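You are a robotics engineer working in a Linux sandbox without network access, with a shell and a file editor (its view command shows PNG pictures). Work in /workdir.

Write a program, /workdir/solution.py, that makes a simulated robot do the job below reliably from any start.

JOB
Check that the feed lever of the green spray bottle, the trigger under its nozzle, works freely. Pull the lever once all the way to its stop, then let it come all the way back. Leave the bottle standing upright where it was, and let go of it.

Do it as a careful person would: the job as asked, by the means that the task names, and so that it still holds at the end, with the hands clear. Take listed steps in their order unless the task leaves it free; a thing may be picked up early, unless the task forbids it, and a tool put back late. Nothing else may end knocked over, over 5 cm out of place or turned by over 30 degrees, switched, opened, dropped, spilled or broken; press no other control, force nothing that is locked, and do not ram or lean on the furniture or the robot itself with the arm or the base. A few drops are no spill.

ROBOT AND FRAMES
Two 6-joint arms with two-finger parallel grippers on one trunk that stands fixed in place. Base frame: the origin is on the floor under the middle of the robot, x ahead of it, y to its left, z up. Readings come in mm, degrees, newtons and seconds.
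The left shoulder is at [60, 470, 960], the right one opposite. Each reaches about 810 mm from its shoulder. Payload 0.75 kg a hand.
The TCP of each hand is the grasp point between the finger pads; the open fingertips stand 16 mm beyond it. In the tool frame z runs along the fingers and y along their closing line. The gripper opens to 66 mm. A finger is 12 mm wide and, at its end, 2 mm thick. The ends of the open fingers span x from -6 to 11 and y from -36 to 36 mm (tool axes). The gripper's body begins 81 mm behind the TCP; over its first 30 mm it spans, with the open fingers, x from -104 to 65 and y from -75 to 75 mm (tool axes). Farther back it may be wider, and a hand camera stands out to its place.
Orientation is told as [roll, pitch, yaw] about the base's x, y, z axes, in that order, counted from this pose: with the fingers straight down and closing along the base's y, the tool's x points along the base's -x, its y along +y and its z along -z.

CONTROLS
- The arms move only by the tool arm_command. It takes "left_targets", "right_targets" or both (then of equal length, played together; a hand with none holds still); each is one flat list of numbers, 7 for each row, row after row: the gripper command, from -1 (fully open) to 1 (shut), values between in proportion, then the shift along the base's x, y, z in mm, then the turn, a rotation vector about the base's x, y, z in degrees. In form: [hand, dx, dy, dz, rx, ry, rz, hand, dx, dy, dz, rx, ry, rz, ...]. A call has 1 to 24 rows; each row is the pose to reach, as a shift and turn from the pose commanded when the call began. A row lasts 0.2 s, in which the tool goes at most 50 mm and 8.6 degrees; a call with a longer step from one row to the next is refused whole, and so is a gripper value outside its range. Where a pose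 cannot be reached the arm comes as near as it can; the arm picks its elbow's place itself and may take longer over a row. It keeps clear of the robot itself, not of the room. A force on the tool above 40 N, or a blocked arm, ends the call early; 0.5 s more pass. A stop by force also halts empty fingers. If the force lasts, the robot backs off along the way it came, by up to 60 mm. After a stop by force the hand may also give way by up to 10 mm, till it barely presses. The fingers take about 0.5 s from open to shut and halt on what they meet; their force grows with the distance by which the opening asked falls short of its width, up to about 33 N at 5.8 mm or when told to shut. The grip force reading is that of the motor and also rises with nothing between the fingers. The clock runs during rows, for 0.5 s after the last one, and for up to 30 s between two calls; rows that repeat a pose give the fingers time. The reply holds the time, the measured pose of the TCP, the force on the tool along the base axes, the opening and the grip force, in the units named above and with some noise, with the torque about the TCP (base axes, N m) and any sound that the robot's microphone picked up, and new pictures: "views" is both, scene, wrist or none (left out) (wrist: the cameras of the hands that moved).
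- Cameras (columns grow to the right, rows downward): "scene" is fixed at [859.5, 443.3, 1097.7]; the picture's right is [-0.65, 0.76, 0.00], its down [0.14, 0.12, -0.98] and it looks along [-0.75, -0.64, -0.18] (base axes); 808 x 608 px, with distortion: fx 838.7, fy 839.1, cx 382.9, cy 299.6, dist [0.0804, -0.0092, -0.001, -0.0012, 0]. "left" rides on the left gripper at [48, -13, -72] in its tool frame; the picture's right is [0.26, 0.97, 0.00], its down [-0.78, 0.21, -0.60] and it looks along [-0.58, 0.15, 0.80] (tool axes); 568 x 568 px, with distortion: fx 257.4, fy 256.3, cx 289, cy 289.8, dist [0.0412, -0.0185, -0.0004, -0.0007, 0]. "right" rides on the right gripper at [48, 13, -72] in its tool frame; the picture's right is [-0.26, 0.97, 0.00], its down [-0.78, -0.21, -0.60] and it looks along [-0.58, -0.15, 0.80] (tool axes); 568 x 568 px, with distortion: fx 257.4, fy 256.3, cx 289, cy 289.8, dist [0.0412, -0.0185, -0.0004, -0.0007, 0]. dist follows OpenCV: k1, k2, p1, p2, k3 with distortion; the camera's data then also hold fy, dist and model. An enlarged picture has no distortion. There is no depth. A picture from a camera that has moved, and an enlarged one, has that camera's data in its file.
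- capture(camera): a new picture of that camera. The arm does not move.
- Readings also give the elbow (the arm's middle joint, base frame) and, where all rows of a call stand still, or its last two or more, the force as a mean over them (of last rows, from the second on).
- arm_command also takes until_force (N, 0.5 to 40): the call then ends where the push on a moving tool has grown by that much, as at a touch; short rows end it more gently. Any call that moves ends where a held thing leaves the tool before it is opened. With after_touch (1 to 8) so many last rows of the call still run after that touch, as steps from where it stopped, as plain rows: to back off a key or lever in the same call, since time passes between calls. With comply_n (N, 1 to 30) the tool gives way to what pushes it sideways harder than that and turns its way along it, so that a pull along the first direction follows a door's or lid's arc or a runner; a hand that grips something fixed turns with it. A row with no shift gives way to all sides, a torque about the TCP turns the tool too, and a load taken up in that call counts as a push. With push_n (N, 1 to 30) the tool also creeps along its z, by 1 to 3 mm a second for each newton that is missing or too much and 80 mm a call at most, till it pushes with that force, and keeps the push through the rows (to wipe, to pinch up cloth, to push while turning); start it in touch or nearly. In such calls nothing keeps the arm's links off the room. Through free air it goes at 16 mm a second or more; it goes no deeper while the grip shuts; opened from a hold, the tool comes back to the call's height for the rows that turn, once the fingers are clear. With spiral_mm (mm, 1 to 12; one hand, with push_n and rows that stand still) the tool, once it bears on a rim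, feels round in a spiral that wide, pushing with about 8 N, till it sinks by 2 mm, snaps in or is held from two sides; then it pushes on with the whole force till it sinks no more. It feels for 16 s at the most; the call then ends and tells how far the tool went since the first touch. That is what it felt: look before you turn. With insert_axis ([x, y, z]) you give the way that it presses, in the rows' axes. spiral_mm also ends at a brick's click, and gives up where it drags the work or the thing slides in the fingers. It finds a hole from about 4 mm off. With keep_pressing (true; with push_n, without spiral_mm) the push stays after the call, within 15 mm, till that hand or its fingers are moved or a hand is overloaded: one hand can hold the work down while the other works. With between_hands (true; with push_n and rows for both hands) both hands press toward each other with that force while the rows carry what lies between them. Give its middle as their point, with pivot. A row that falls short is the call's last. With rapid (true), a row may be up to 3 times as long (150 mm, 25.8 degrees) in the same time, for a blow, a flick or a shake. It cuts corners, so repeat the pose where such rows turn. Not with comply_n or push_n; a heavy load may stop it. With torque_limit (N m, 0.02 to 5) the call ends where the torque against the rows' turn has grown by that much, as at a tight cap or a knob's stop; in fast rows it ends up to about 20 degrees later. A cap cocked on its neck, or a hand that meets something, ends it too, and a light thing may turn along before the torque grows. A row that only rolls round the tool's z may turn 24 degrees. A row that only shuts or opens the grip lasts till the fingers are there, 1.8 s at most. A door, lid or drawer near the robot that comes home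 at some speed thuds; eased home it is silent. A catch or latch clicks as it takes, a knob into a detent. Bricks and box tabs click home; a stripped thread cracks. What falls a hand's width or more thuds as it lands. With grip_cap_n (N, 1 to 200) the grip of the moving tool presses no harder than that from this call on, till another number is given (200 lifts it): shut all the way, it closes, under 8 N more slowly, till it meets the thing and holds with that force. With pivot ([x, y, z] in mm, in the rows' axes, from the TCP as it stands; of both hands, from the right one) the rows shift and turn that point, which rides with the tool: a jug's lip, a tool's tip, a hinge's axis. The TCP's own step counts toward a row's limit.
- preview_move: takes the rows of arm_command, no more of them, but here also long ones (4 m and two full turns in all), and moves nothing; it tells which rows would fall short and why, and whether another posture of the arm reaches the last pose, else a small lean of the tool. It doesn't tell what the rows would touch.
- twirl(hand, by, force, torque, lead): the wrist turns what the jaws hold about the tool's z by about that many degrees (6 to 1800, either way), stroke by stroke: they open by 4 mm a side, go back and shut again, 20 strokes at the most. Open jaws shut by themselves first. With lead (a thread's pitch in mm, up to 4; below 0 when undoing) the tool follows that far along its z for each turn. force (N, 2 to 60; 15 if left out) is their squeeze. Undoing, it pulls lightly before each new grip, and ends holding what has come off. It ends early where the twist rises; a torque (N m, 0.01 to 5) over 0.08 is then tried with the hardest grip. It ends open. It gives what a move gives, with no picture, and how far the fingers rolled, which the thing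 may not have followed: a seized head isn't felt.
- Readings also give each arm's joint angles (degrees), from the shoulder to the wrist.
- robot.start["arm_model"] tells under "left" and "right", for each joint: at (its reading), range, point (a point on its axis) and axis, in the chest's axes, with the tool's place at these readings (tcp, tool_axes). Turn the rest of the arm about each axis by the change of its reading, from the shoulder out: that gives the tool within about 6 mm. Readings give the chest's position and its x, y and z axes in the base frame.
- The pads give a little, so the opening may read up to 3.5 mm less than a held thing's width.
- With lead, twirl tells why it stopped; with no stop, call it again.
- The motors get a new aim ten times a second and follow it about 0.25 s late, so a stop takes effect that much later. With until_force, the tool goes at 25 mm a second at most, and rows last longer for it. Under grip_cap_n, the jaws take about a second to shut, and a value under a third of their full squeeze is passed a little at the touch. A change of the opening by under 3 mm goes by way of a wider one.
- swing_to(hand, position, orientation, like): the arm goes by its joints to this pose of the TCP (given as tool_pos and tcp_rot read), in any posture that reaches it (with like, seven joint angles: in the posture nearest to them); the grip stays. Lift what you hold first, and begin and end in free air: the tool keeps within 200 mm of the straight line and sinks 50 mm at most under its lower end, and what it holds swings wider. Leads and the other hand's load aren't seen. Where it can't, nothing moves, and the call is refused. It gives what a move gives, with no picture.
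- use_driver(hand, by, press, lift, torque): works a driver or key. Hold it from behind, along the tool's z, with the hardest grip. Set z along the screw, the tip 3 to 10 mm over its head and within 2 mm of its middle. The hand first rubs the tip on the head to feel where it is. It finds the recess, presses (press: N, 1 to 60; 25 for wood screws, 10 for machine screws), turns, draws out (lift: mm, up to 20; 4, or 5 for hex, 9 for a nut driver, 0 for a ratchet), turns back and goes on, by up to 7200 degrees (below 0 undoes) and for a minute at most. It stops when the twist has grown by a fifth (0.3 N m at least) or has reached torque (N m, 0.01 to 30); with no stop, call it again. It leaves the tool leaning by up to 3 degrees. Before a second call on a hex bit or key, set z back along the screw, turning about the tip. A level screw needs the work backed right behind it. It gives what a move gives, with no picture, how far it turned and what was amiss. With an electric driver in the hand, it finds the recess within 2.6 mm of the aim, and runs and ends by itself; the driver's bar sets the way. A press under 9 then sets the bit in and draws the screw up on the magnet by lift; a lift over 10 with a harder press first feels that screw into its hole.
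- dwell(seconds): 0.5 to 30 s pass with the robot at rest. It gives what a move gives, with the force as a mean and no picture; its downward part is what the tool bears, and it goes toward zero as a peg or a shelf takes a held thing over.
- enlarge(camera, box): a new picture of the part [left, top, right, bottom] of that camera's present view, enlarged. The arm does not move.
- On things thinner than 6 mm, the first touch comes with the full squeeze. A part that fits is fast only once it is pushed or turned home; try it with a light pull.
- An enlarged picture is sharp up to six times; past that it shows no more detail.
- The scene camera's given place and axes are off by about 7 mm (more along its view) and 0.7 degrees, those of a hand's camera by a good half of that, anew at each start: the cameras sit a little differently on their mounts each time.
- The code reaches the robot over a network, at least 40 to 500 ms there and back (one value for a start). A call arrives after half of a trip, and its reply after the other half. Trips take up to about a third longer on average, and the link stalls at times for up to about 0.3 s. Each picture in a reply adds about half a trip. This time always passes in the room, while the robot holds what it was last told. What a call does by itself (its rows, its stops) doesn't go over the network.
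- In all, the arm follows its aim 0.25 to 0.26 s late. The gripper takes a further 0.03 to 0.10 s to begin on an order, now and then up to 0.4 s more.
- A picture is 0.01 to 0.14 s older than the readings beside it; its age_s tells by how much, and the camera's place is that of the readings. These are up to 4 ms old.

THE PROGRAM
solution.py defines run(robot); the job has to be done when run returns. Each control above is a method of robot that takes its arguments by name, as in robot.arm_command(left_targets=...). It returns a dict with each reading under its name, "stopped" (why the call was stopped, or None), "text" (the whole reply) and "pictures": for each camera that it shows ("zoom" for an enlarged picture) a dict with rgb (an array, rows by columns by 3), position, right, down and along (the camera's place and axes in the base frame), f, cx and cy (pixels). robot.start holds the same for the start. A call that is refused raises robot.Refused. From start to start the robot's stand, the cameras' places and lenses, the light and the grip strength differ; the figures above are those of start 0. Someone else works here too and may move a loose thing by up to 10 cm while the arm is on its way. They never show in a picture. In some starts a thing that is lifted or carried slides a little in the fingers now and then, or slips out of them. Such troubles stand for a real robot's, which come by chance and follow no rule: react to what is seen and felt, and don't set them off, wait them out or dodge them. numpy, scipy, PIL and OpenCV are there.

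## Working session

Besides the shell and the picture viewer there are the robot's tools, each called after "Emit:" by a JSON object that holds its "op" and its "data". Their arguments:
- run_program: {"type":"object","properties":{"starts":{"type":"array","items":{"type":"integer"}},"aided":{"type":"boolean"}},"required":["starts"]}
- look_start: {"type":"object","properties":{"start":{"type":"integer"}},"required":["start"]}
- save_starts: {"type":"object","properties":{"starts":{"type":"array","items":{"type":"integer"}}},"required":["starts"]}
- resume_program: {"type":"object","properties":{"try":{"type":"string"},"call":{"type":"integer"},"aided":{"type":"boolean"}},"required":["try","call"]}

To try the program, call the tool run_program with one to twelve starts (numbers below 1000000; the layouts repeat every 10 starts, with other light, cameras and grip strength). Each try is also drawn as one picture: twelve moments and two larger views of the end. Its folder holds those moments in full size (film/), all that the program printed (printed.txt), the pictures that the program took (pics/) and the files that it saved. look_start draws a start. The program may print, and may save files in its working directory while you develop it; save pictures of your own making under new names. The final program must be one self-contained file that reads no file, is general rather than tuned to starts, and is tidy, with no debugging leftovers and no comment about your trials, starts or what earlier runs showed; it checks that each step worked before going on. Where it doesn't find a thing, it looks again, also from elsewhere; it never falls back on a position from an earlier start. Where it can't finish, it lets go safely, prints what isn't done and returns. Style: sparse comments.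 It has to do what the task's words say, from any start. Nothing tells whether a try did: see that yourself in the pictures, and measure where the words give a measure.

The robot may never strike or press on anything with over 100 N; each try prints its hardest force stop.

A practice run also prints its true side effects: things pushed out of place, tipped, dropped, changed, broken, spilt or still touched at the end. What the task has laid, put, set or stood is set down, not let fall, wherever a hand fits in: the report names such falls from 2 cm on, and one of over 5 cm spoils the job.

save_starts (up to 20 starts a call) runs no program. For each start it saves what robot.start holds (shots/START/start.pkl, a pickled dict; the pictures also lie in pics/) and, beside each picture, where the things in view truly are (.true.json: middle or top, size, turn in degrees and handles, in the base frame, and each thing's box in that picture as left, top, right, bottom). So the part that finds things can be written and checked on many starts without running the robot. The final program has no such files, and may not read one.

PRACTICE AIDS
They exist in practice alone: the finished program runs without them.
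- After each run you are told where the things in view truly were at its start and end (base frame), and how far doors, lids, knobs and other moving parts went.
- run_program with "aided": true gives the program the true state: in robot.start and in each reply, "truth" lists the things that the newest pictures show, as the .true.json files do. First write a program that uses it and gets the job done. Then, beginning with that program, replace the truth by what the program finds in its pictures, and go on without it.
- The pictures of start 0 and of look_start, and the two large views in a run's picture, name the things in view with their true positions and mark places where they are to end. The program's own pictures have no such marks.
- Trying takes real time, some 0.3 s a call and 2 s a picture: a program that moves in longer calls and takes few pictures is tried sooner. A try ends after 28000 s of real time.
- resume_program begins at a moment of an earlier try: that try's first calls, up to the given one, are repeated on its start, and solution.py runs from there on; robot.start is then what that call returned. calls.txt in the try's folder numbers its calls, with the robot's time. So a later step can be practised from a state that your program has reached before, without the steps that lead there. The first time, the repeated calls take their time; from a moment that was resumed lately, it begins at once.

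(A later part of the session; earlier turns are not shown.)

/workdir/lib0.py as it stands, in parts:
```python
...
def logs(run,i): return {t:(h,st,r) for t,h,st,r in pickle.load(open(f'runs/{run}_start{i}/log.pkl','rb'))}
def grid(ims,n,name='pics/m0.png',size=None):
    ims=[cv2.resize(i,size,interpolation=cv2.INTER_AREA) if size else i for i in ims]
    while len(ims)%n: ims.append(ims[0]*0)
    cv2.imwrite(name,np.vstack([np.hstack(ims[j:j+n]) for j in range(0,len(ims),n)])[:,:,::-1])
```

View /workdir/pics/m0.png

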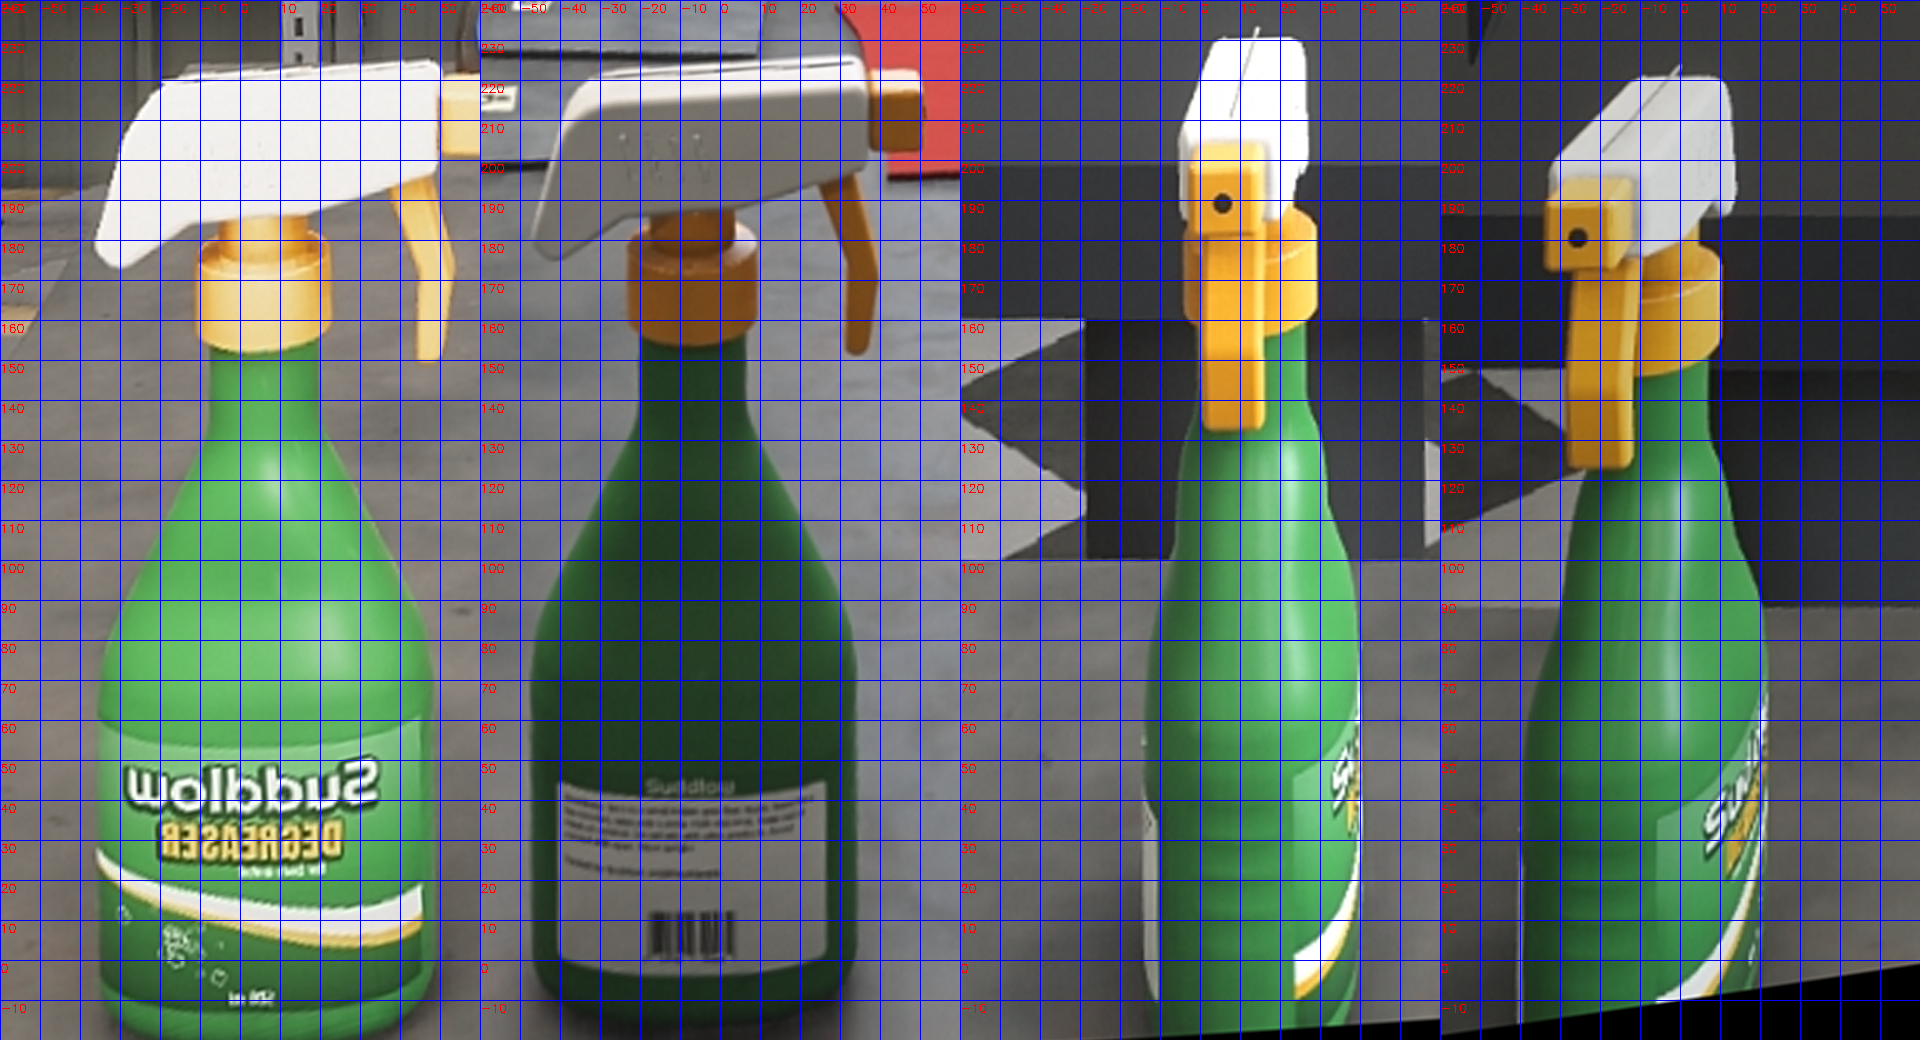

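View /workdir/pics/m1.png

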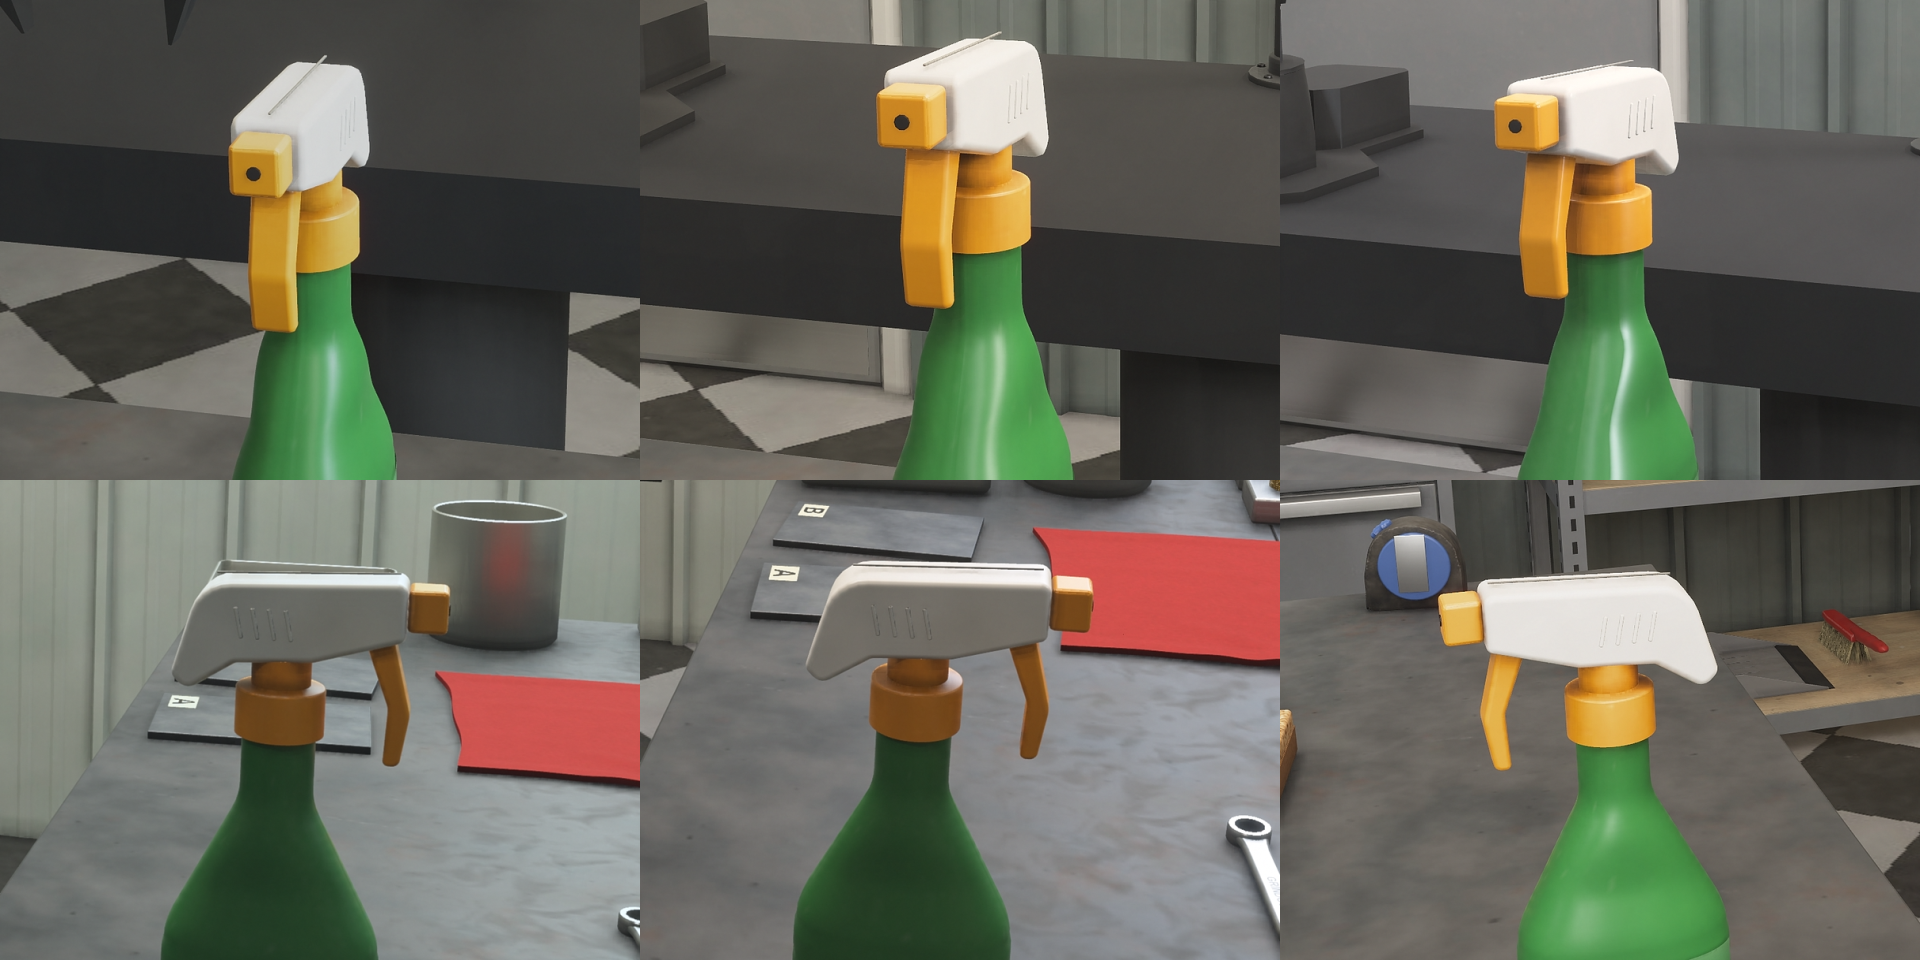

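```bash
cd /workdir; cat > vis.py <<'E'
import cv2
import numpy as np
from scipy.spatial.transform import Rotation as Rot

GREEN, ORANGE, WHITE = range(3)

# Bottle frame: origin under the neck's axis at the foot, x toward the nozzle, z up; mm.
SHAPE = dict(
    body=[(0, 37, 23), (5, 40.5, 26), (40, 40.5, 26), (70, 40.5, 26), (85, 38, 25), (100, 31, 21.5),
          (112, 24, 19), (124, 18, 17), (137, 13.5, 13.5), (160, 13.5, 13.5)],
    collar=[(158, 16.3), (177, 16.3), (178.5, 15)],
    stem=[(178, 10.3), (192, 10.3)],
    lever=[(32, 200), (41, 200), (47.5, 173), (41, 173), (44.5, 152), (39.5, 152)],
    nozzle=[(45, 204), (59, 204), (59, 220), (45, 220)],
    head=[(45, 199), (45, 222), (-22, 219), (-33, 208), (-21, 188), (8, 190), (-41, 180), (-36, 176)],
    half=[7, 8, 12],
    hinge=(36, 203),
)


def rings(rows, power=2.0, n=40):
    a = np.linspace(0, 2 * np.pi, n, endpoint=False)
    c, s = np.cos(a), np.sin(a)
    out = []
    for row in rows:
        p = 2 + (power - 2) * np.clip((row[1] / row[-1] - 1) * 2, 0, 1)
        k = (np.abs(c) ** p + np.abs(s) ** p) ** (-1 / p)
        out.append(np.stack([row[1] * c * k, row[-1] * s * k, np.full(n, row[0])], 1))
    return out


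def slab(outline, half):
    return np.array([(x, y, z) for x, z in outline for y in (-half, half)], float)


def turn_lever(points, angle, S=SHAPE):
    hinge = np.array([S['hinge'][0], 0, S['hinge'][1]])
    return Rot.from_euler('y', angle, degrees=True).apply(points - hinge) + hinge


def bottle_parts(S=SHAPE):
    """Convex pieces as (name, colour, vertices)."""
    body = rings(S['body'], S.get('power', [2.3])[0])
    lever, head, half = np.array(S['lever']), np.array(S['head']), S['half']
    parts = [('body', GREEN, np.vstack(pair)) for pair in zip(body, body[1:])]
    parts += [('collar', ORANGE, np.vstack(rings(S['collar']))),
              ('stem', ORANGE, np.vstack(rings(S['stem']))),
              ('lever', ORANGE, slab(lever[:4], half[0])),
              ('lever', ORANGE, slab(lever[2:], half[0])),
              ('head', WHITE, slab(head[:6], half[2])),
              ('head', WHITE, slab(head[[3, 4, 6, 7]], half[2])),
              ('nozzle', ORANGE, slab(S['nozzle'], half[1]))]
    return parts


def ramp(x, lo, hi):
    return np.clip((x - lo) / (hi - lo), 0, 1)


def likeness(rgb):
    """How green, orange and white each colour is, from 0 to 1 (last axis)."""
    r, g, b = np.moveaxis(rgb, -1, 0)
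    top = rgb.max(-1)
    green = ramp((g - np.maximum(r, b)) / (g + 12), 0.08, 0.22)
    hue = (g - b) / np.maximum(r - b, 1)
    orange = ramp((r - b) / (r + 15), 0.2, 0.38) * ramp(hue, 0.15, 0.3) * ramp(-hue, -1.15, -1.0)
    white = ramp(-(top - rgb.min(-1)) / (top + 10), -0.25, -0.15) * ramp(top, 50, 75)
    return np.stack([green, orange, white], -1)


class View:
    def __init__(self, picture):
        self.rgb = np.asarray(picture['rgb'], np.float32)
        self.f = np.array([picture['f'], picture.get('fy', picture['f'])])
        self.centre = np.array([picture['cx'], picture['cy']])
        dist = picture.get('dist')
        self.dist = np.zeros(5) if dist is None else np.asarray(dist, float)
        axes = np.stack([picture['right'], picture['down'], picture['along']], 1)
        self.pose = frame(Rot.from_matrix(axes).as_matrix(), picture['position'])
        self.hidden = np.zeros(self.rgb.shape[:2], np.uint8)

    def project(self, points):
        xy = points[:, :2] / np.maximum(points[:, 2:], 1)
        x, y = xy.T
        k1, k2, p1, p2, k3 = self.dist
        r = np.minimum(x * x + y * y, 2.6)
        bend = np.stack([2 * p1 * x * y + p2 * (r + 2 * x * x), p1 * (r + 2 * y * y) + 2 * p2 * x * y], 1)
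        return (xy * (1 + r * (k1 + r * (k2 + r * k3)))[:, None] + bend) * self.f + self.centre

    def rays(self, pixels):
        K = np.array([[self.f[0], 0, self.centre[0]], [0, self.f[1], self.centre[1]], [0, 0, 1]])
        xy = cv2.undistortPoints(np.asarray(pixels, float).reshape(-1, 1, 2), K, self.dist)[:, 0]
        rays = np.c_[xy, np.ones(len(xy))]
        return rays / np.linalg.norm(rays, axis=1)[:, None]

    def open_at(self, pixels, margin):
        h, w = self.hidden.shape
        ok = (pixels >= margin).all(1) & (pixels < np.array([w, h]) - margin - 1).all(1)
        u, v = pixels[ok].astype(int).T
        ok[ok] = self.hidden[v, u] == 0
        return ok

    def profiles(self, pixels, normals, steps):
        """Colours along each normal, smoothed along the edge."""
        line = pixels[:, None] + normals[:, None] * steps[:, None]
        along = normals[:, None, ::-1] * [1, -1]
        return sum(cv2.remap(self.rgb, (line + k * along).astype(np.float32), None, cv2.INTER_LINEAR,
                             borderMode=cv2.BORDER_REPLICATE) for k in (-1, 0, 1)) / 3


def frame(R, p):
    T = np.eye(4)
    T[:3, :3], T[:3, 3] = R, p
    return T


def apply(T, points):
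    return np.asarray(points, float) @ T[:3, :3].T + T[:3, 3]


inv = np.linalg.inv
PARTS = bottle_parts()
NECK = np.array([0, 0, 160.0])


def posed_parts(T, angle, parts):
    """The pieces with the lever turned, from the farthest to the nearest."""
    eye = inv(T)[:3, 3]
    rank = dict(body=1, collar=2, stem=3, head=5, lever=4 if eye[0] > 0 else 0, nozzle=6 if eye[0] > 45 else 4)
    order = sorted(range(len(parts)), key=lambda k: rank[parts[k][0]])
    return [(k, parts[k][0], parts[k][1], turn_lever(parts[k][2], angle) if parts[k][0] == 'lever' else parts[k][2])
            for k in order]


def outline(view, T, angle, parts=None):
    """Points on the visible outline of each piece, with their normals in the picture."""
    hulls = []
    for k, name, colour, points in posed_parts(T, angle, parts or PARTS):
        seen = apply(T, points)
        xy = seen[:, :2] / np.maximum(seen[:, 2:], 1) * view.f
        a = cv2.convexHull(xy.astype(np.float32), returnPoints=False)[:, 0]
        b = np.roll(a, -1)
        edge = xy[b] - xy[a]
        length = np.linalg.norm(edge, axis=1) + 1e-9
        normal = edge[:, ::-1] * [1, -1] / length[:, None]
        ends = np.cumsum(length)
        at = np.arange(0.5, ends[-1], max(3.0, ends[-1] / 150))
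        e = np.searchsorted(ends, at)
        t = (1 - (ends[e] - at) / length[e])[:, None]
        rest = (parts or PARTS)[k][2]
        hulls.append(dict(name=name, colour=colour, normal=normal, offset=(normal * xy[a]).sum(1),
                          xy=xy[a[e]] * (1 - t) + xy[b[e]] * t, n=normal[e],
                          point=rest[a[e]] * (1 - t) + rest[b[e]] * t, ref=np.c_[np.full(len(e), k), a[e], b[e], t]))
    out = []
    for i, h in enumerate(hulls):
        keep = np.ones(len(h['xy']), bool)
        for j, other in enumerate(hulls):
            if j > i or (j < i and other['colour'] == h['colour']):
                outside = (h['xy'][keep] @ other['normal'].T - other['offset']).max(1)
                if other['colour'] != h['colour']:
                    keep[keep] = outside > 2
                elif other['name'] == h['name']:
                    keep[keep] = outside > (-0.02 if h['name'] == 'body' else 0.02)
                else:
                    keep[keep] = outside > 2
        out.append((h['point'][keep], h['n'][keep], np.full(keep.sum(), h['colour']),
                    np.full(keep.sum(), h['name']), h['ref'][keep]))
    return [np.concatenate(column) for column in zip(*out)]


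def find_edges(view, pixels, normals, colours, reach):
    """Offset of the best edge along each normal, and whether there is one."""
    steps = np.arange(-reach - 3, reach + 3.1, 0.5)
    rgb = view.profiles(pixels, normals, steps)
    like = np.take_along_axis(likeness(rgb), colours[:, None, None], 2)[..., 0]
    slope = np.linalg.norm(rgb[:, 8:-4] - rgb[:, 4:-8], axis=2) + np.linalg.norm(rgb[:, 7:-5] - rgb[:, 5:-7], axis=2)
    inner = (like[:, :-12] + like[:, 2:-10]) / 2
    outer = (like[:, 12:] + like[:, 10:-2]) / 2 * np.where(colours == WHITE, 0.4, 0.85)[:, None]
    steps = steps[6:-6]
    peak = np.zeros_like(slope, bool)
    peak[:, 1:-1] = (slope[:, 1:-1] >= slope[:, :-2]) & (slope[:, 1:-1] > slope[:, 2:])
    score = peak * (slope > 12) * np.sqrt(slope) * inner * (1 - outer) * np.exp(-0.5 * (steps / reach) ** 2)
    best = np.clip(score.argmax(1), 1, len(steps) - 2)
    rows = np.arange(len(best))
    a, b, c = (slope[rows, best + k] for k in (-1, 0, 1))
    return steps[best] + 0.25 * np.clip((a - c) / np.minimum(a - 2 * b + c, -1e-6), -1, 1), score[rows, best] > 1.2


def nudge(T, x):
    R = Rot.from_rotvec(x[3:6], degrees=True).as_matrix()
    return T @ frame(R, x[:3] + NECK - R @ NECK)


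def place(points, on_lever, T, angle):
    points = points.copy()
    if on_lever.any():
        points[on_lever] = turn_lever(points[on_lever], angle)
    return apply(T, points)


def refine(view, T, angle=0.0, reaches=(14, 10, 7, 5, 3, 3), tilt=5.0, free_lever=False, parts=None):
    """Fit the bottle's outline to the picture's edges. T is the bottle in the camera's frame."""
    up = view.pose[2, :3]
    for reach in reaches:
        points, normals, colours, names, ref = outline(view, T, angle, parts)
        pixels = view.project(place(points, names == 'lever', T, angle))
        ok = view.open_at(pixels, 4)
        if ok.sum() < 40:
            return None
        points, normals, colours, names, pixels, ref = (v[ok] for v in (points, normals, colours, names, pixels, ref))
        on_lever = names == 'lever'
        shift, found = find_edges(view, pixels, normals, colours, reach)
        edges = pixels + normals * shift[:, None]
        trust = found * np.where(colours == WHITE, 0.3, 1.0)

        def misfit(x):
            moved = nudge(T, x)
            gaps = ((view.project(place(points, on_lever, moved, angle + x[6])) - edges) * normals).sum(1)
            lean = np.degrees(up @ moved[:3, :2]) / tilt
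            return np.r_[gaps, 3 * lean, (angle + x[6]) * (0.02 if free_lever else 100)]

        x = np.zeros(7)
        r = misfit(x)
        J = np.stack([(misfit(1e-3 * e) - r) / 1e-3 for e in np.eye(7)], 1)
        for scale in (1, 0.5, 0.3, 0.2):
            w = np.r_[trust / (1 + ((r + J @ x)[:-3] / (scale * reach)) ** 2) ** 2, 1, 1, 1]
            x = -np.linalg.solve(J.T @ (J * w[:, None]) + 0.02 * reach * np.eye(7), J.T @ (w * r))
        good = found & (np.abs(misfit(x)[:-3]) < 1.3)
        T, angle = nudge(T, x), angle + x[6]
    share = {n: good[names == n].sum() / max((names == n).sum(), 8) for n in ('body', 'collar', 'lever', 'head', 'nozzle')}
    return dict(T=T, angle=angle, share=share, data=(ref[found], normals[found], edges[found], names[found]),
                pixels=pixels, good=good)
E
cat >> lib0.py <<'E'
def true_T(t):
    import vis
    tr=t['degreaser spray bottle trigger'];y=np.array(tr['axis']);x=np.cross(y,[0,0,1.])
    R=np.stack([x,y,[0,0,1.]],1)
    return vis.frame(R,np.array(tr['pivot'])-R@[36,0,203])
def things(r):
    t=r['truth']
    return {t['name']:t for t in (t if isinstance(t,list) else t['things'])}
def draw(view,fit,S=1):
    im=cv2.resize(view.rgb.astype(np.uint8),None,fx=S,fy=S,interpolation=cv2.INTER_CUBIC)
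    if fit:
      for p,g in zip(fit['pixels'],fit['good']):
        cv2.circle(im,tuple(int(v) for v in ((p+.5)*S-.5)*8),8,(0,0,255) if g else (255,0,0),-1,cv2.LINE_AA,3)
    return im
E
cat >> vis.py <<'E'


def paint(view, T, size, scale):
    """The bottle's colours as a small label picture."""
    labels = np.zeros(size, np.uint8)
    for _, _, colour, points in posed_parts(T, 0, COARSE):
        pixels = np.clip(view.project(apply(T, points)) / scale, -2000, 2000)
        cv2.fillConvexPoly(labels, cv2.convexHull((pixels * 8).astype(np.int32)), colour + 1, shift=3)
    return labels


COARSE = [(name, colour, points[::4] if len(points) > 20 else points) for name, colour, points in PARTS]


def search(view):
    """Rough poses of an upright bottle under the tops of the green patches, the best first."""
    like = likeness(cv2.GaussianBlur(view.rgb, (0, 0), 1))
    green = cv2.morphologyEx((like[..., GREEN] > 0.7).astype(np.uint8), cv2.MORPH_OPEN, np.ones((5, 5)))
    _, patches, stats, _ = cv2.connectedComponentsWithStats(green)
    gain = np.stack([like[..., 0] * 0, 1.6 * like[..., GREEN] - 0.6, 6 * like[..., ORANGE] - 3, like[..., WHITE] - 1], -1)
    gain[view.hidden > 0] = 0
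    scale = 4
    gain = cv2.resize(gain, None, fx=1 / scale, fy=1 / scale, interpolation=cv2.INTER_AREA)
    eye = inv(view.pose)
    found = []
    for patch in 1 + np.argsort(-stats[1:, cv2.CC_STAT_AREA])[:3]:
        pixels = np.argwhere(patches == patch)[:, ::-1]
        if len(pixels) < 250:
            break
        rays = view.rays(pixels) @ view.pose[:3, :3].T
        ray = rays[rays[:, 2] > np.percentile(rays[:, 2], 98)].mean(0)
        side = np.cross(ray, [0, 0, 1])

        def pose(x):
            neck = view.pose[:3, 3] + np.exp(x[0]) * ray + x[2] * side + [0, 0, x[3]]
            return eye @ frame(Rot.from_euler('z', x[1], degrees=True).as_matrix(), neck - NECK)

        def score(x):
            return np.take_along_axis(gain, paint(view, pose(x), gain.shape[:2], scale)[..., None], 2).sum()

        far = max(np.arange(4.1, 7.1, 0.1), key=lambda d: max(score([d, yaw, 0, 0]) for yaw in (0, 60, 180, 240)))
        for yaw in range(0, 360, 45):
            x = np.array([far, yaw, 0, 0])
            best = score(x)
            for size in (1, 1, 1, 0.5, 0.5, 0.25):
                for step in np.diag([0.06, 12, 4, 4]) * size:
                    best, x = max([(best, x)] + [(score(y), y) for y in (x - step, x + step)], key=lambda s: s[0])
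            found.append((best, pose(x)))
    return [T for best, T in sorted(found, key=lambda s: -s[0])[:4] if best > 0]


def quality(fit):
    return 0 if fit is None else min(fit['share'][n] for n in ('body', 'collar', 'lever'))


def locate(view, **kw):
    fits = [refine(view, T, **kw) for T in search(view)]
    return max((f for f in fits if f), key=lambda f: f['good'].sum(), default=None)
E
cat > t1.py <<'E'
from lib0 import *
import vis,time
np.set_printoptions(precision=1,suppress=True,linewidth=150)
ims=[]
for i in range(1,13):
    L=logs('003',i);h,st,r=L['c']
    v=vis.View(r['pictures'][h]);t=time.time()
    f=vis.locate(v)
    E=vis.inv(true_T(things(r)))@v.pose@f['T']
    print(i,round(time.time()-t,1),vis.apply(E,vis.NECK)-vis.NECK,Rot.from_matrix(E[:3,:3]).as_rotvec(degrees=True),np.array(list(f['share'].values())))
    ims.append(draw(v,f,1)[:450,80:500])
grid(ims,4)
E
python3 t1.py
```

```text
1 1.0 [24.9  7.5 18.7] [-0.9  2.2  3.8] [0.9 0.8 0.9 0.8 0.6]
2 1.0 [ 18.  -13.7  21.1] [ 0.2  7.8 -1.3] [0.9 0.7 0.9 0.6 0. ]
3 0.6 [-8.6  8.  -5.7] [-4.7 -0.2  2.3] [0.8 0.8 0.7 0.8 0.7]
4 1.0 [-17.3  11.8 -17.5] [-6.1 -0.3  1.8] [0.9 1.  0.8 0.7 0.6]
5 1.3 [-1.4 -2.4  4.4] [ 2.8 -2.2  0.2] [0.9 0.8 0.8 0.7 0.7]
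6 1.3 [ 5.5 -4.8  6. ] [ 2.   5.4 -1. ] [0.9 0.9 0.9 0.8 0.6]
7 0.7 [  2.3   4.9 -13.3] [-4.8 -0.2 -4.8] [0.9 1.  0.6 0.8 0.6]
8 0.7 [10.1 -2.   8.2] [-1.3  3.7 -1.5] [0.9 0.9 0.9 0.7 0.6]
9 1.3 [10.6  5.   8.9] [ 0.9 -1.5  1.3] [0.9 0.9 0.9 0.7 0.4]
10 1.2 [ 7.1 -1.9 16.7] [-1.7 -1.8  0.8] [0.9 0.9 0.9 0.6 1. ]
11 0.9 [-3.  12.6 -7.7] [-4.6  2.6  0.8] [0.9 0.8 0.8 0.7 1. ]
12 1.4 [ 2.1 -3.8  2.5] [1.5 1.6 0. ] [1.  0.9 0.9 0.8 0.3]
```

View /workdir/pics/m0.png

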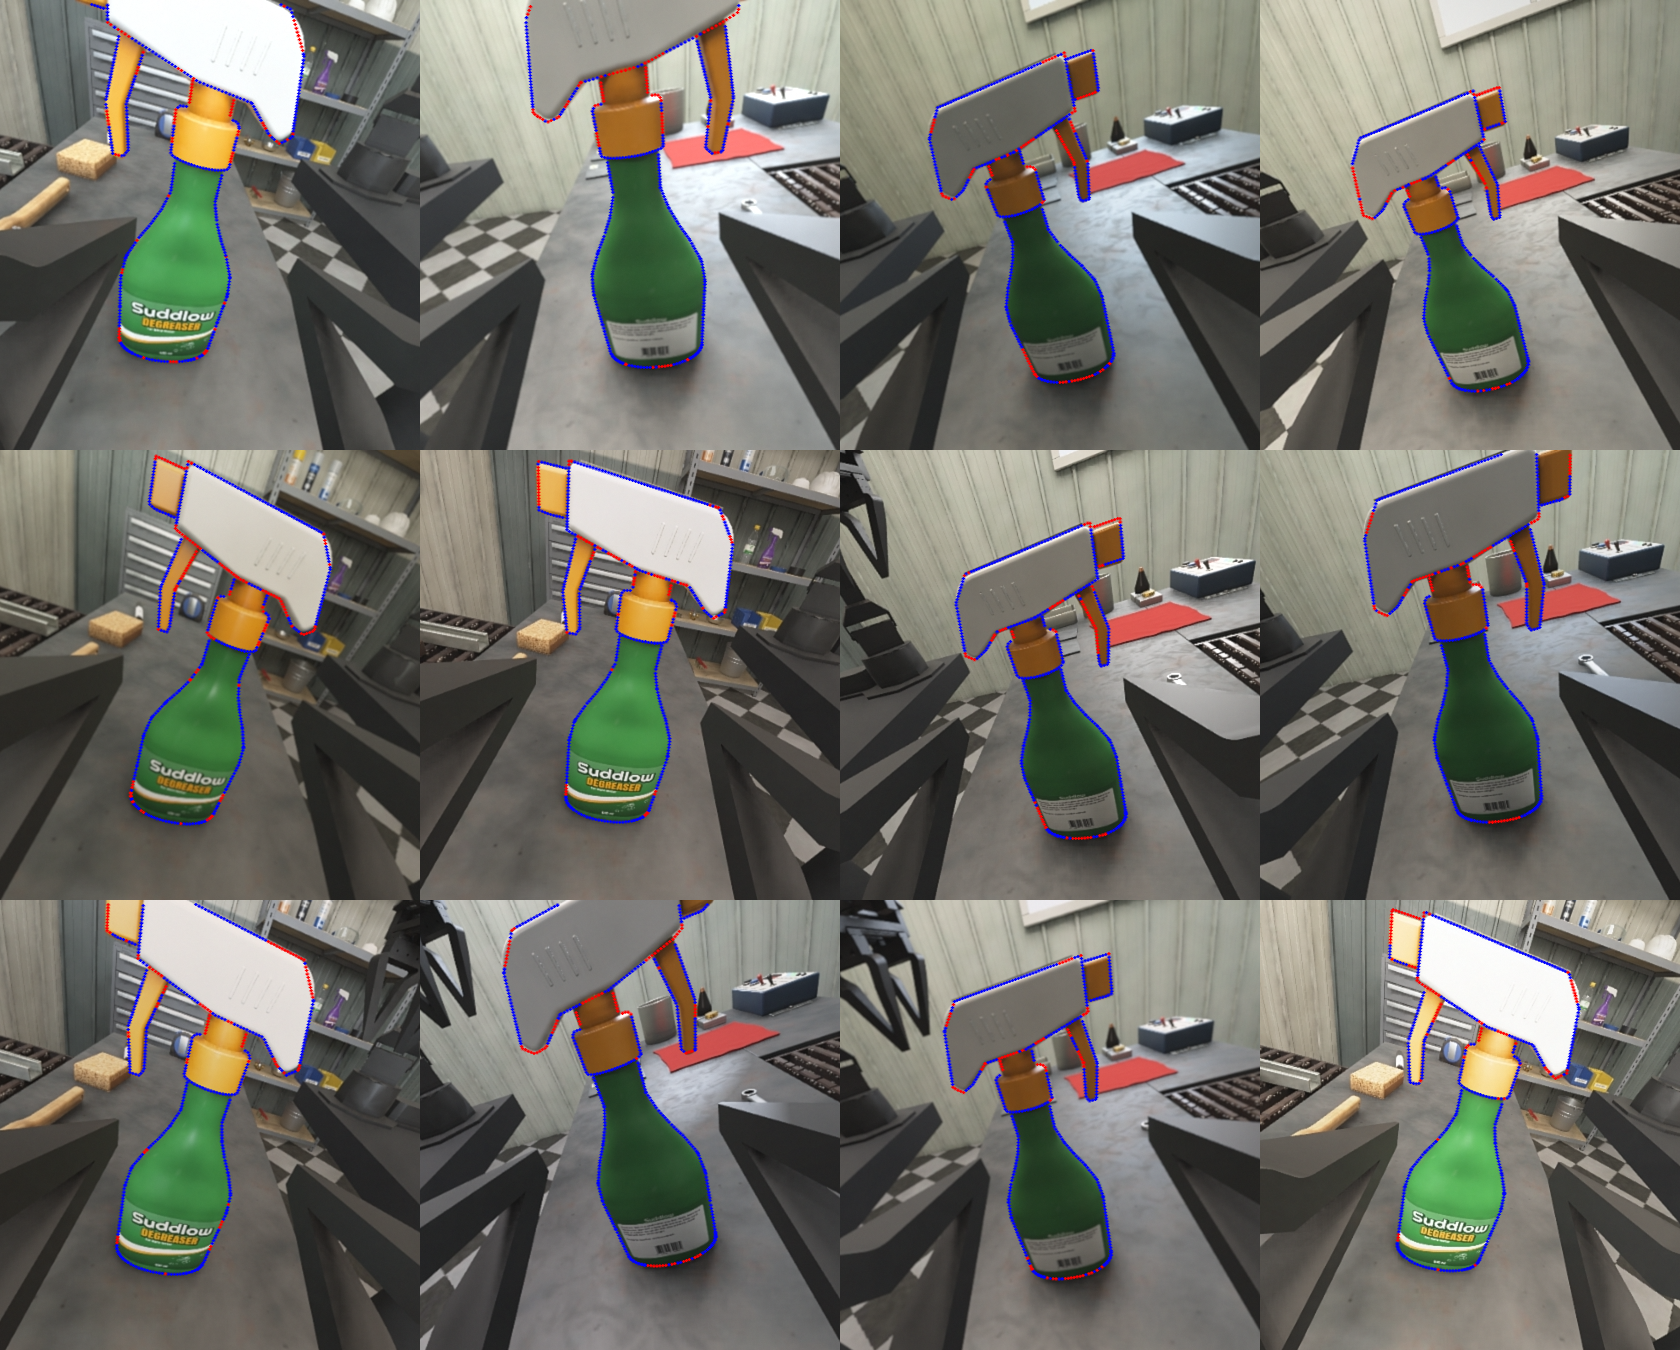

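```bash
cd /workdir; cat > fing.py <<'E'
from vis import *

# One finger in the tool frame, y counted outward from half the opening.
FINGER = np.array([(5.2, 0.6, 16.5), (-2.5, -0.3, 12.2), (-21.0, 6.5, -48.0), (15.0, 7.0, -38.0), (5.2, 1.5, 16.5), (14.0, 22.0, -30.0)])
FINGER_EDGES = [(0, 1, 6), (1, 2, 30), (0, 3, 16), (4, 5, 20)]


def finger_points(gap, finger=None):
    """Points on the fingers' straight edges, and the edges' directions."""
    finger = FINGER if finger is None else finger
    points, along = [], []
    for side in (-1, 1):
        corners = (finger + [0, gap / 2, 0]) * [1, side, 1]
        for a, b, n in FINGER_EDGES:
            points.append(corners[a] + np.linspace(0.2 if n < 10 else 0.04, 0.8 if n < 10 else 0.92, n)[:, None] * (corners[b] - corners[a]))
            along.append(np.tile(corners[b] - corners[a], (n, 1)))
    return np.vstack(points), np.vstack(along)


def shifted(M, x):
    return M @ frame(Rot.from_rotvec(x[3:], degrees=True).as_matrix(), x[:3])


def calibrate(views, gaps, M, finger=None):
    """The tool in the camera's frame, from the fingers' edges; M is where it is said to be."""
    view = views[0]

    def sketch(x, gap):
        points, along = finger_points(gap, finger)
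        pixels = view.project(apply(shifted(M, x), points))
        d = view.project(apply(shifted(M, x), points + 0.01 * along)) - pixels
        return pixels, d[:, ::-1] * [1, -1] / np.linalg.norm(d, axis=1)[:, None]

    greys = [np.log(v.rgb.mean(2) + 20) for v in views]
    grid = np.stack(np.meshgrid(*[np.arange(-8, 8.1, 0.8)] * 3), -1).reshape(-1, 3)
    score = 0
    for grey, gap in zip(greys, gaps):
        points, _ = finger_points(gap, finger)
        normals = sketch(np.zeros(6), gap)[1]
        pixels = view.project(apply(M, (points + grid[:, None]).reshape(-1, 3))).reshape(len(grid), -1, 2)
        slope = np.dstack(np.gradient(cv2.GaussianBlur(grey, (0, 0), 2))[::-1])
        slope = cv2.remap(slope, pixels.astype(np.float32), None, cv2.INTER_LINEAR)
        across, lengthwise = (slope * normals).sum(2), (slope * normals[:, ::-1] * [1, -1]).sum(2)
        score = score + np.clip(np.abs(across) - np.abs(lengthwise), 0, 0.03).mean(1)
    x = np.r_[grid[score.argmax()], 0, 0, 0]
    for reach in (6, 4, 3, 2):
        steps = np.arange(-reach - 1, reach + 1.1, 0.5)
        rows, data = [], []
        for v, gap in zip(views, gaps):
            pixels, normals = sketch(x, gap)
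            grey = v.profiles(pixels, normals, steps).mean(2)
            slope = np.abs(grey[:, 4:] - grey[:, :-4]) + np.abs(grey[:, 3:-1] - grey[:, 1:-3])
            best = np.clip((slope * np.exp(-0.5 * (steps[2:-2] / reach) ** 2)).argmax(1), 1, slope.shape[1] - 2)
            a, b, c = (slope[np.arange(len(best)), best + k] for k in (-1, 0, 1))
            shift = steps[2:-2][best] + 0.25 * np.clip((a - c) / np.minimum(a - 2 * b + c, -1e-6), -1, 1)
            J = np.stack([((sketch(x + 1e-3 * e, gap)[0] - pixels) * normals).sum(1) / 1e-3 for e in np.eye(6)], 1)
            trust = ramp(b, 6, 20) * (b >= np.maximum(a, c)) * v.open_at(pixels, 4)
            rows.append(np.c_[J, shift, trust])
            data.append((gap, pixels + normals * shift[:, None], normals, trust))
        rows = np.vstack(rows)
        J, shift, trust = rows[:, :6], rows[:, 6], rows[:, 7]
        prior = np.array([0.05, 0.05, 0.05, 40, 40, 40])
        dx = np.zeros(6)
        for scale in (1, 0.5, 0.3):
            w = trust / (1 + ((J @ dx - shift) / (scale * reach)) ** 2) ** 2
            dx = np.linalg.solve(J.T @ (J * w[:, None]) + np.diag(prior), J.T @ (w * shift) - prior * x)
        x = x + dx
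    good = (np.abs(J @ dx - shift) < 1) & (trust > 0.3)
    return shifted(M, x), good.mean(), x, data, good
E
cat >> lib0.py <<'E'
def tool_T(st,h):
    import vis
    return vis.frame(Rot.from_euler('xyz',st[h+'_tcp_rot'],degrees=True).as_matrix()@np.diag([-1.,1,-1]),st[h+'_tool_pos'])
def nominal(h):
    import vis
    s=1 if h=='left' else -1
    al=np.array([-.5764,.1529*s,.8028]);r=np.array([.2567*s,.9665,0])
    return vis.inv(vis.frame(Rot.from_matrix(np.stack([r,np.cross(al,r),al],1)).as_matrix(),[48.2,-12.6*s,-72.2]))
E
cat > t2.py <<'E'
from lib0 import *
import vis,fing,time
np.set_printoptions(precision=2,suppress=True,linewidth=150)
F=fing.FINGER.copy()
for it in range(4):
    D=[];ims=[]
    for i in range(1,13):
        L=logs('003',i);tags=['b','b45','b25','start','a','c'];h=L['b'][0]
        vs=[vis.View(L[t][2]['pictures'][h]) for t in tags];gaps=[L[t][1][h+'_finger_gap'] for t in tags]
        M,q,x,data,good=fing.calibrate(vs,gaps,nominal(h),F)
        if it==3:
            print(i,h,round(q,2),x,gaps)
            print('   ',[(vis.inv(tool_T(L[t][1],h))@v.pose)[:3,3].round(1) for t,v in zip(tags,vs)][2:])
        D.append((vs[0],nominal(h),x,data))
        P=vs[0].project(vis.apply(M,fing.finger_points(gaps[0],F)[0]))
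        ims.append(draw(vs[0],dict(pixels=P,good=good[:len(P)]))[180:])
    def f(z):
        FF=z[:18].reshape(6,3);r=[]
        for (v,M,_,data),x in zip(D,z[18:].reshape(-1,6)):
            for gap,e,n,tr in data:
                r.append(((v.project(vis.apply(fing.shifted(M,x),fing.finger_points(gap,FF)[0]))-e)*n).sum(1)*np.sqrt(tr))
            r.append(x*[.2,.2,.2,3,3,3])
        r.append((FF-fing.FINGER).ravel()*.05)
        r.append((FF-F)[[2,3,5],2]*5);r.append([(FF[4,2]-FF[0,2])*5])
        return np.concatenate(r)
    s=least_squares(f,np.r_[F.ravel(),np.concatenate([d[2] for d in D])],loss='cauchy',f_scale=.7,max_nfev=15)
    F=s.x[:18].reshape(6,3);print(F.round(2).tolist(),np.median(np.abs(s.fun[s.fun!=0])))
grid(ims,3)
E
python3 t2.py
```

```text
[[6.04, -0.1, 16.17], [-1.43, -0.36, 12.35], [-22.68, 5.49, -47.98], [16.52, 5.08, -38.02], [6.17, -0.28, 16.16], [15.39, 19.04, -29.64]] 0.14898364534159925
[[7.0, -0.44, 22.3], [-1.57, -0.17, 16.61], [-24.99, 6.25, -47.99], [18.36, 5.76, -38.01], [7.06, -0.65, 22.3], [17.34, 21.85, -29.64]] 0.1403971084676526
[[7.27, -0.48, 19.96], [-2.32, 0.04, 13.07], [-24.64, 6.17, -48.0], [18.05, 5.75, -38.0], [7.29, -0.31, 19.95], [17.06, 21.36, -29.64]] 0.1386118936011198
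1 left 0.77 [-1.94  3.32  6.68  0.    0.04  0.13] [66.1, 42.9, 23.1, 66.1, 66.1, 66.0]
    [array([ 48. , -12.2, -71.4]), array([ 48.3, -13.6, -72.3]), array([ 48.1, -12.5, -71.5]), array([ 48.1, -12.5, -71.6])]
2 right 0.72 [ 4.42 -0.09 -6.39 -0.04  0.04 -0.07] [65.8, 42.9, 23.0, 65.8, 65.8, 65.3]
    [array([ 48.2,  13.1, -73.3]), array([ 48.3,  11.9, -72.6]), array([ 48.2,  13.1, -73.6]), array([ 48.4,  13. , -73.3])]
3 right 0.72 [ 1.99 -0.78  0.91  0.13 -0.05 -0.05] [66.1, 43.1, 23.1, 66.1, 66.1, 65.8]
    [array([ 48.4,  12.1, -72.4]), array([ 49. ,  12.6, -72.6]), array([ 48.1,  12.1, -72.2]), array([ 48.3,  11.9, -72.3])]
4 right 0.74 [ 0.53  0.7  -0.46 -0.06  0.08 -0.05] [66.0, 42.9, 23.3, 66.0, 66.0, 65.9]
    [array([ 48.4,  12.3, -73. ]), array([ 49.1,  12.7, -72.3]), array([ 48.4,  12.1, -72.8]), array([ 48.4,  12. , -72.5])]
5 left 0.69 [ 5.05 -0.25 -1.44 -0.07  0.08 -0.21] [65.7, 43.0, 23.0, 65.7, 65.7, 65.7]
    [array([ 48.3, -12.6, -73.1]), array([ 48.9, -12. , -72.3]), array([ 47.8, -12.5, -73.2]), array([ 47.8, -12.9, -73.1])]
6 left 0.8 [ 1.95 -2.67  1.26  0.3   0.31  0.09] [65.8, 43.1, 23.1, 65.8, 65.8, 65.9]
    [array([ 48.2, -13. , -71.7]), array([ 48.1, -13.7, -72. ]), array([ 48.2, -13.1, -71.7]), array([ 48.1, -13.3, -71.5])]
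7 right 0.8 [-3.61 -3.96  2.08  0.06 -0.17 -0.07] [66.0, 43.1, 23.1, 66.0, 66.0, 66.1]
    [array([ 48.2,  12.8, -71.3]), array([ 48.6,  13.7, -72.2]), array([ 48.1,  12.5, -71.6]), array([ 48.3,  12.6, -71.7])]
8 right 0.79 [-2.21  1.05  1.13 -0.04 -0.14  0.25] [66.2, 43.2, 23.2, 66.2, 66.2, 65.8]
    [array([ 48.4,  11.6, -71.9]), array([ 49.4,  13. , -72.3]), array([ 48.1,  11.8, -71.8]), array([ 48.3,  11.8, -72.1])]
9 left 0.8 [ 0.04 -0.7  -2.88  0.03  0.08  0.14] [66.0, 42.9, 22.9, 66.0, 66.0, 66.1]
    [array([ 48.2, -12.6, -71.4]), array([ 48.3, -13.9, -72.4]), array([ 47.9, -12.8, -71.7]), array([ 47.9, -12.8, -71.6])]
10 right 0.76 [ 5.33  0.83 -1.09 -0.01 -0.33  0.01] [65.9, 43.3, 23.0, 65.9, 65.9, 66.1]
    [array([ 48.1,  12.2, -73. ]), array([ 48.9,  12.6, -72.2]), array([ 48.3,  12.4, -73.2]), array([ 48.1,  12.4, -72.9])]
11 right 0.71 [-2.15  5.43  3.04 -0.07 -0.2  -0.26] [65.9, 43.1, 23.1, 65.9, 65.9, 65.2]
    [array([ 48.3,  13.5, -72.3]), array([ 47.8,  12.9, -72.3]), array([ 48.3,  13.4, -72.2]), array([ 48.6,  13.7, -72.1])]
12 left 0.8 [-3.15  4.25  5.49  0.03  0.09  0.01] [65.7, 43.1, 23.1, 65.7, 65.7, 66.0]
    [array([ 48.1, -12.1, -72.7]), array([ 49.4, -12.4, -72.4]), array([ 48.1, -11.8, -73.1]), array([ 47.9, -12.1, -73. ])]
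[[8.18, -0.03, 16.19], [-1.17, -0.3, 17.47], [-25.12, 6.29, -48.0], [18.18, 5.91, -38.0], [8.2, 1.83, 16.19], [17.22, 21.86, -29.65]] 0.13517782864672212
```

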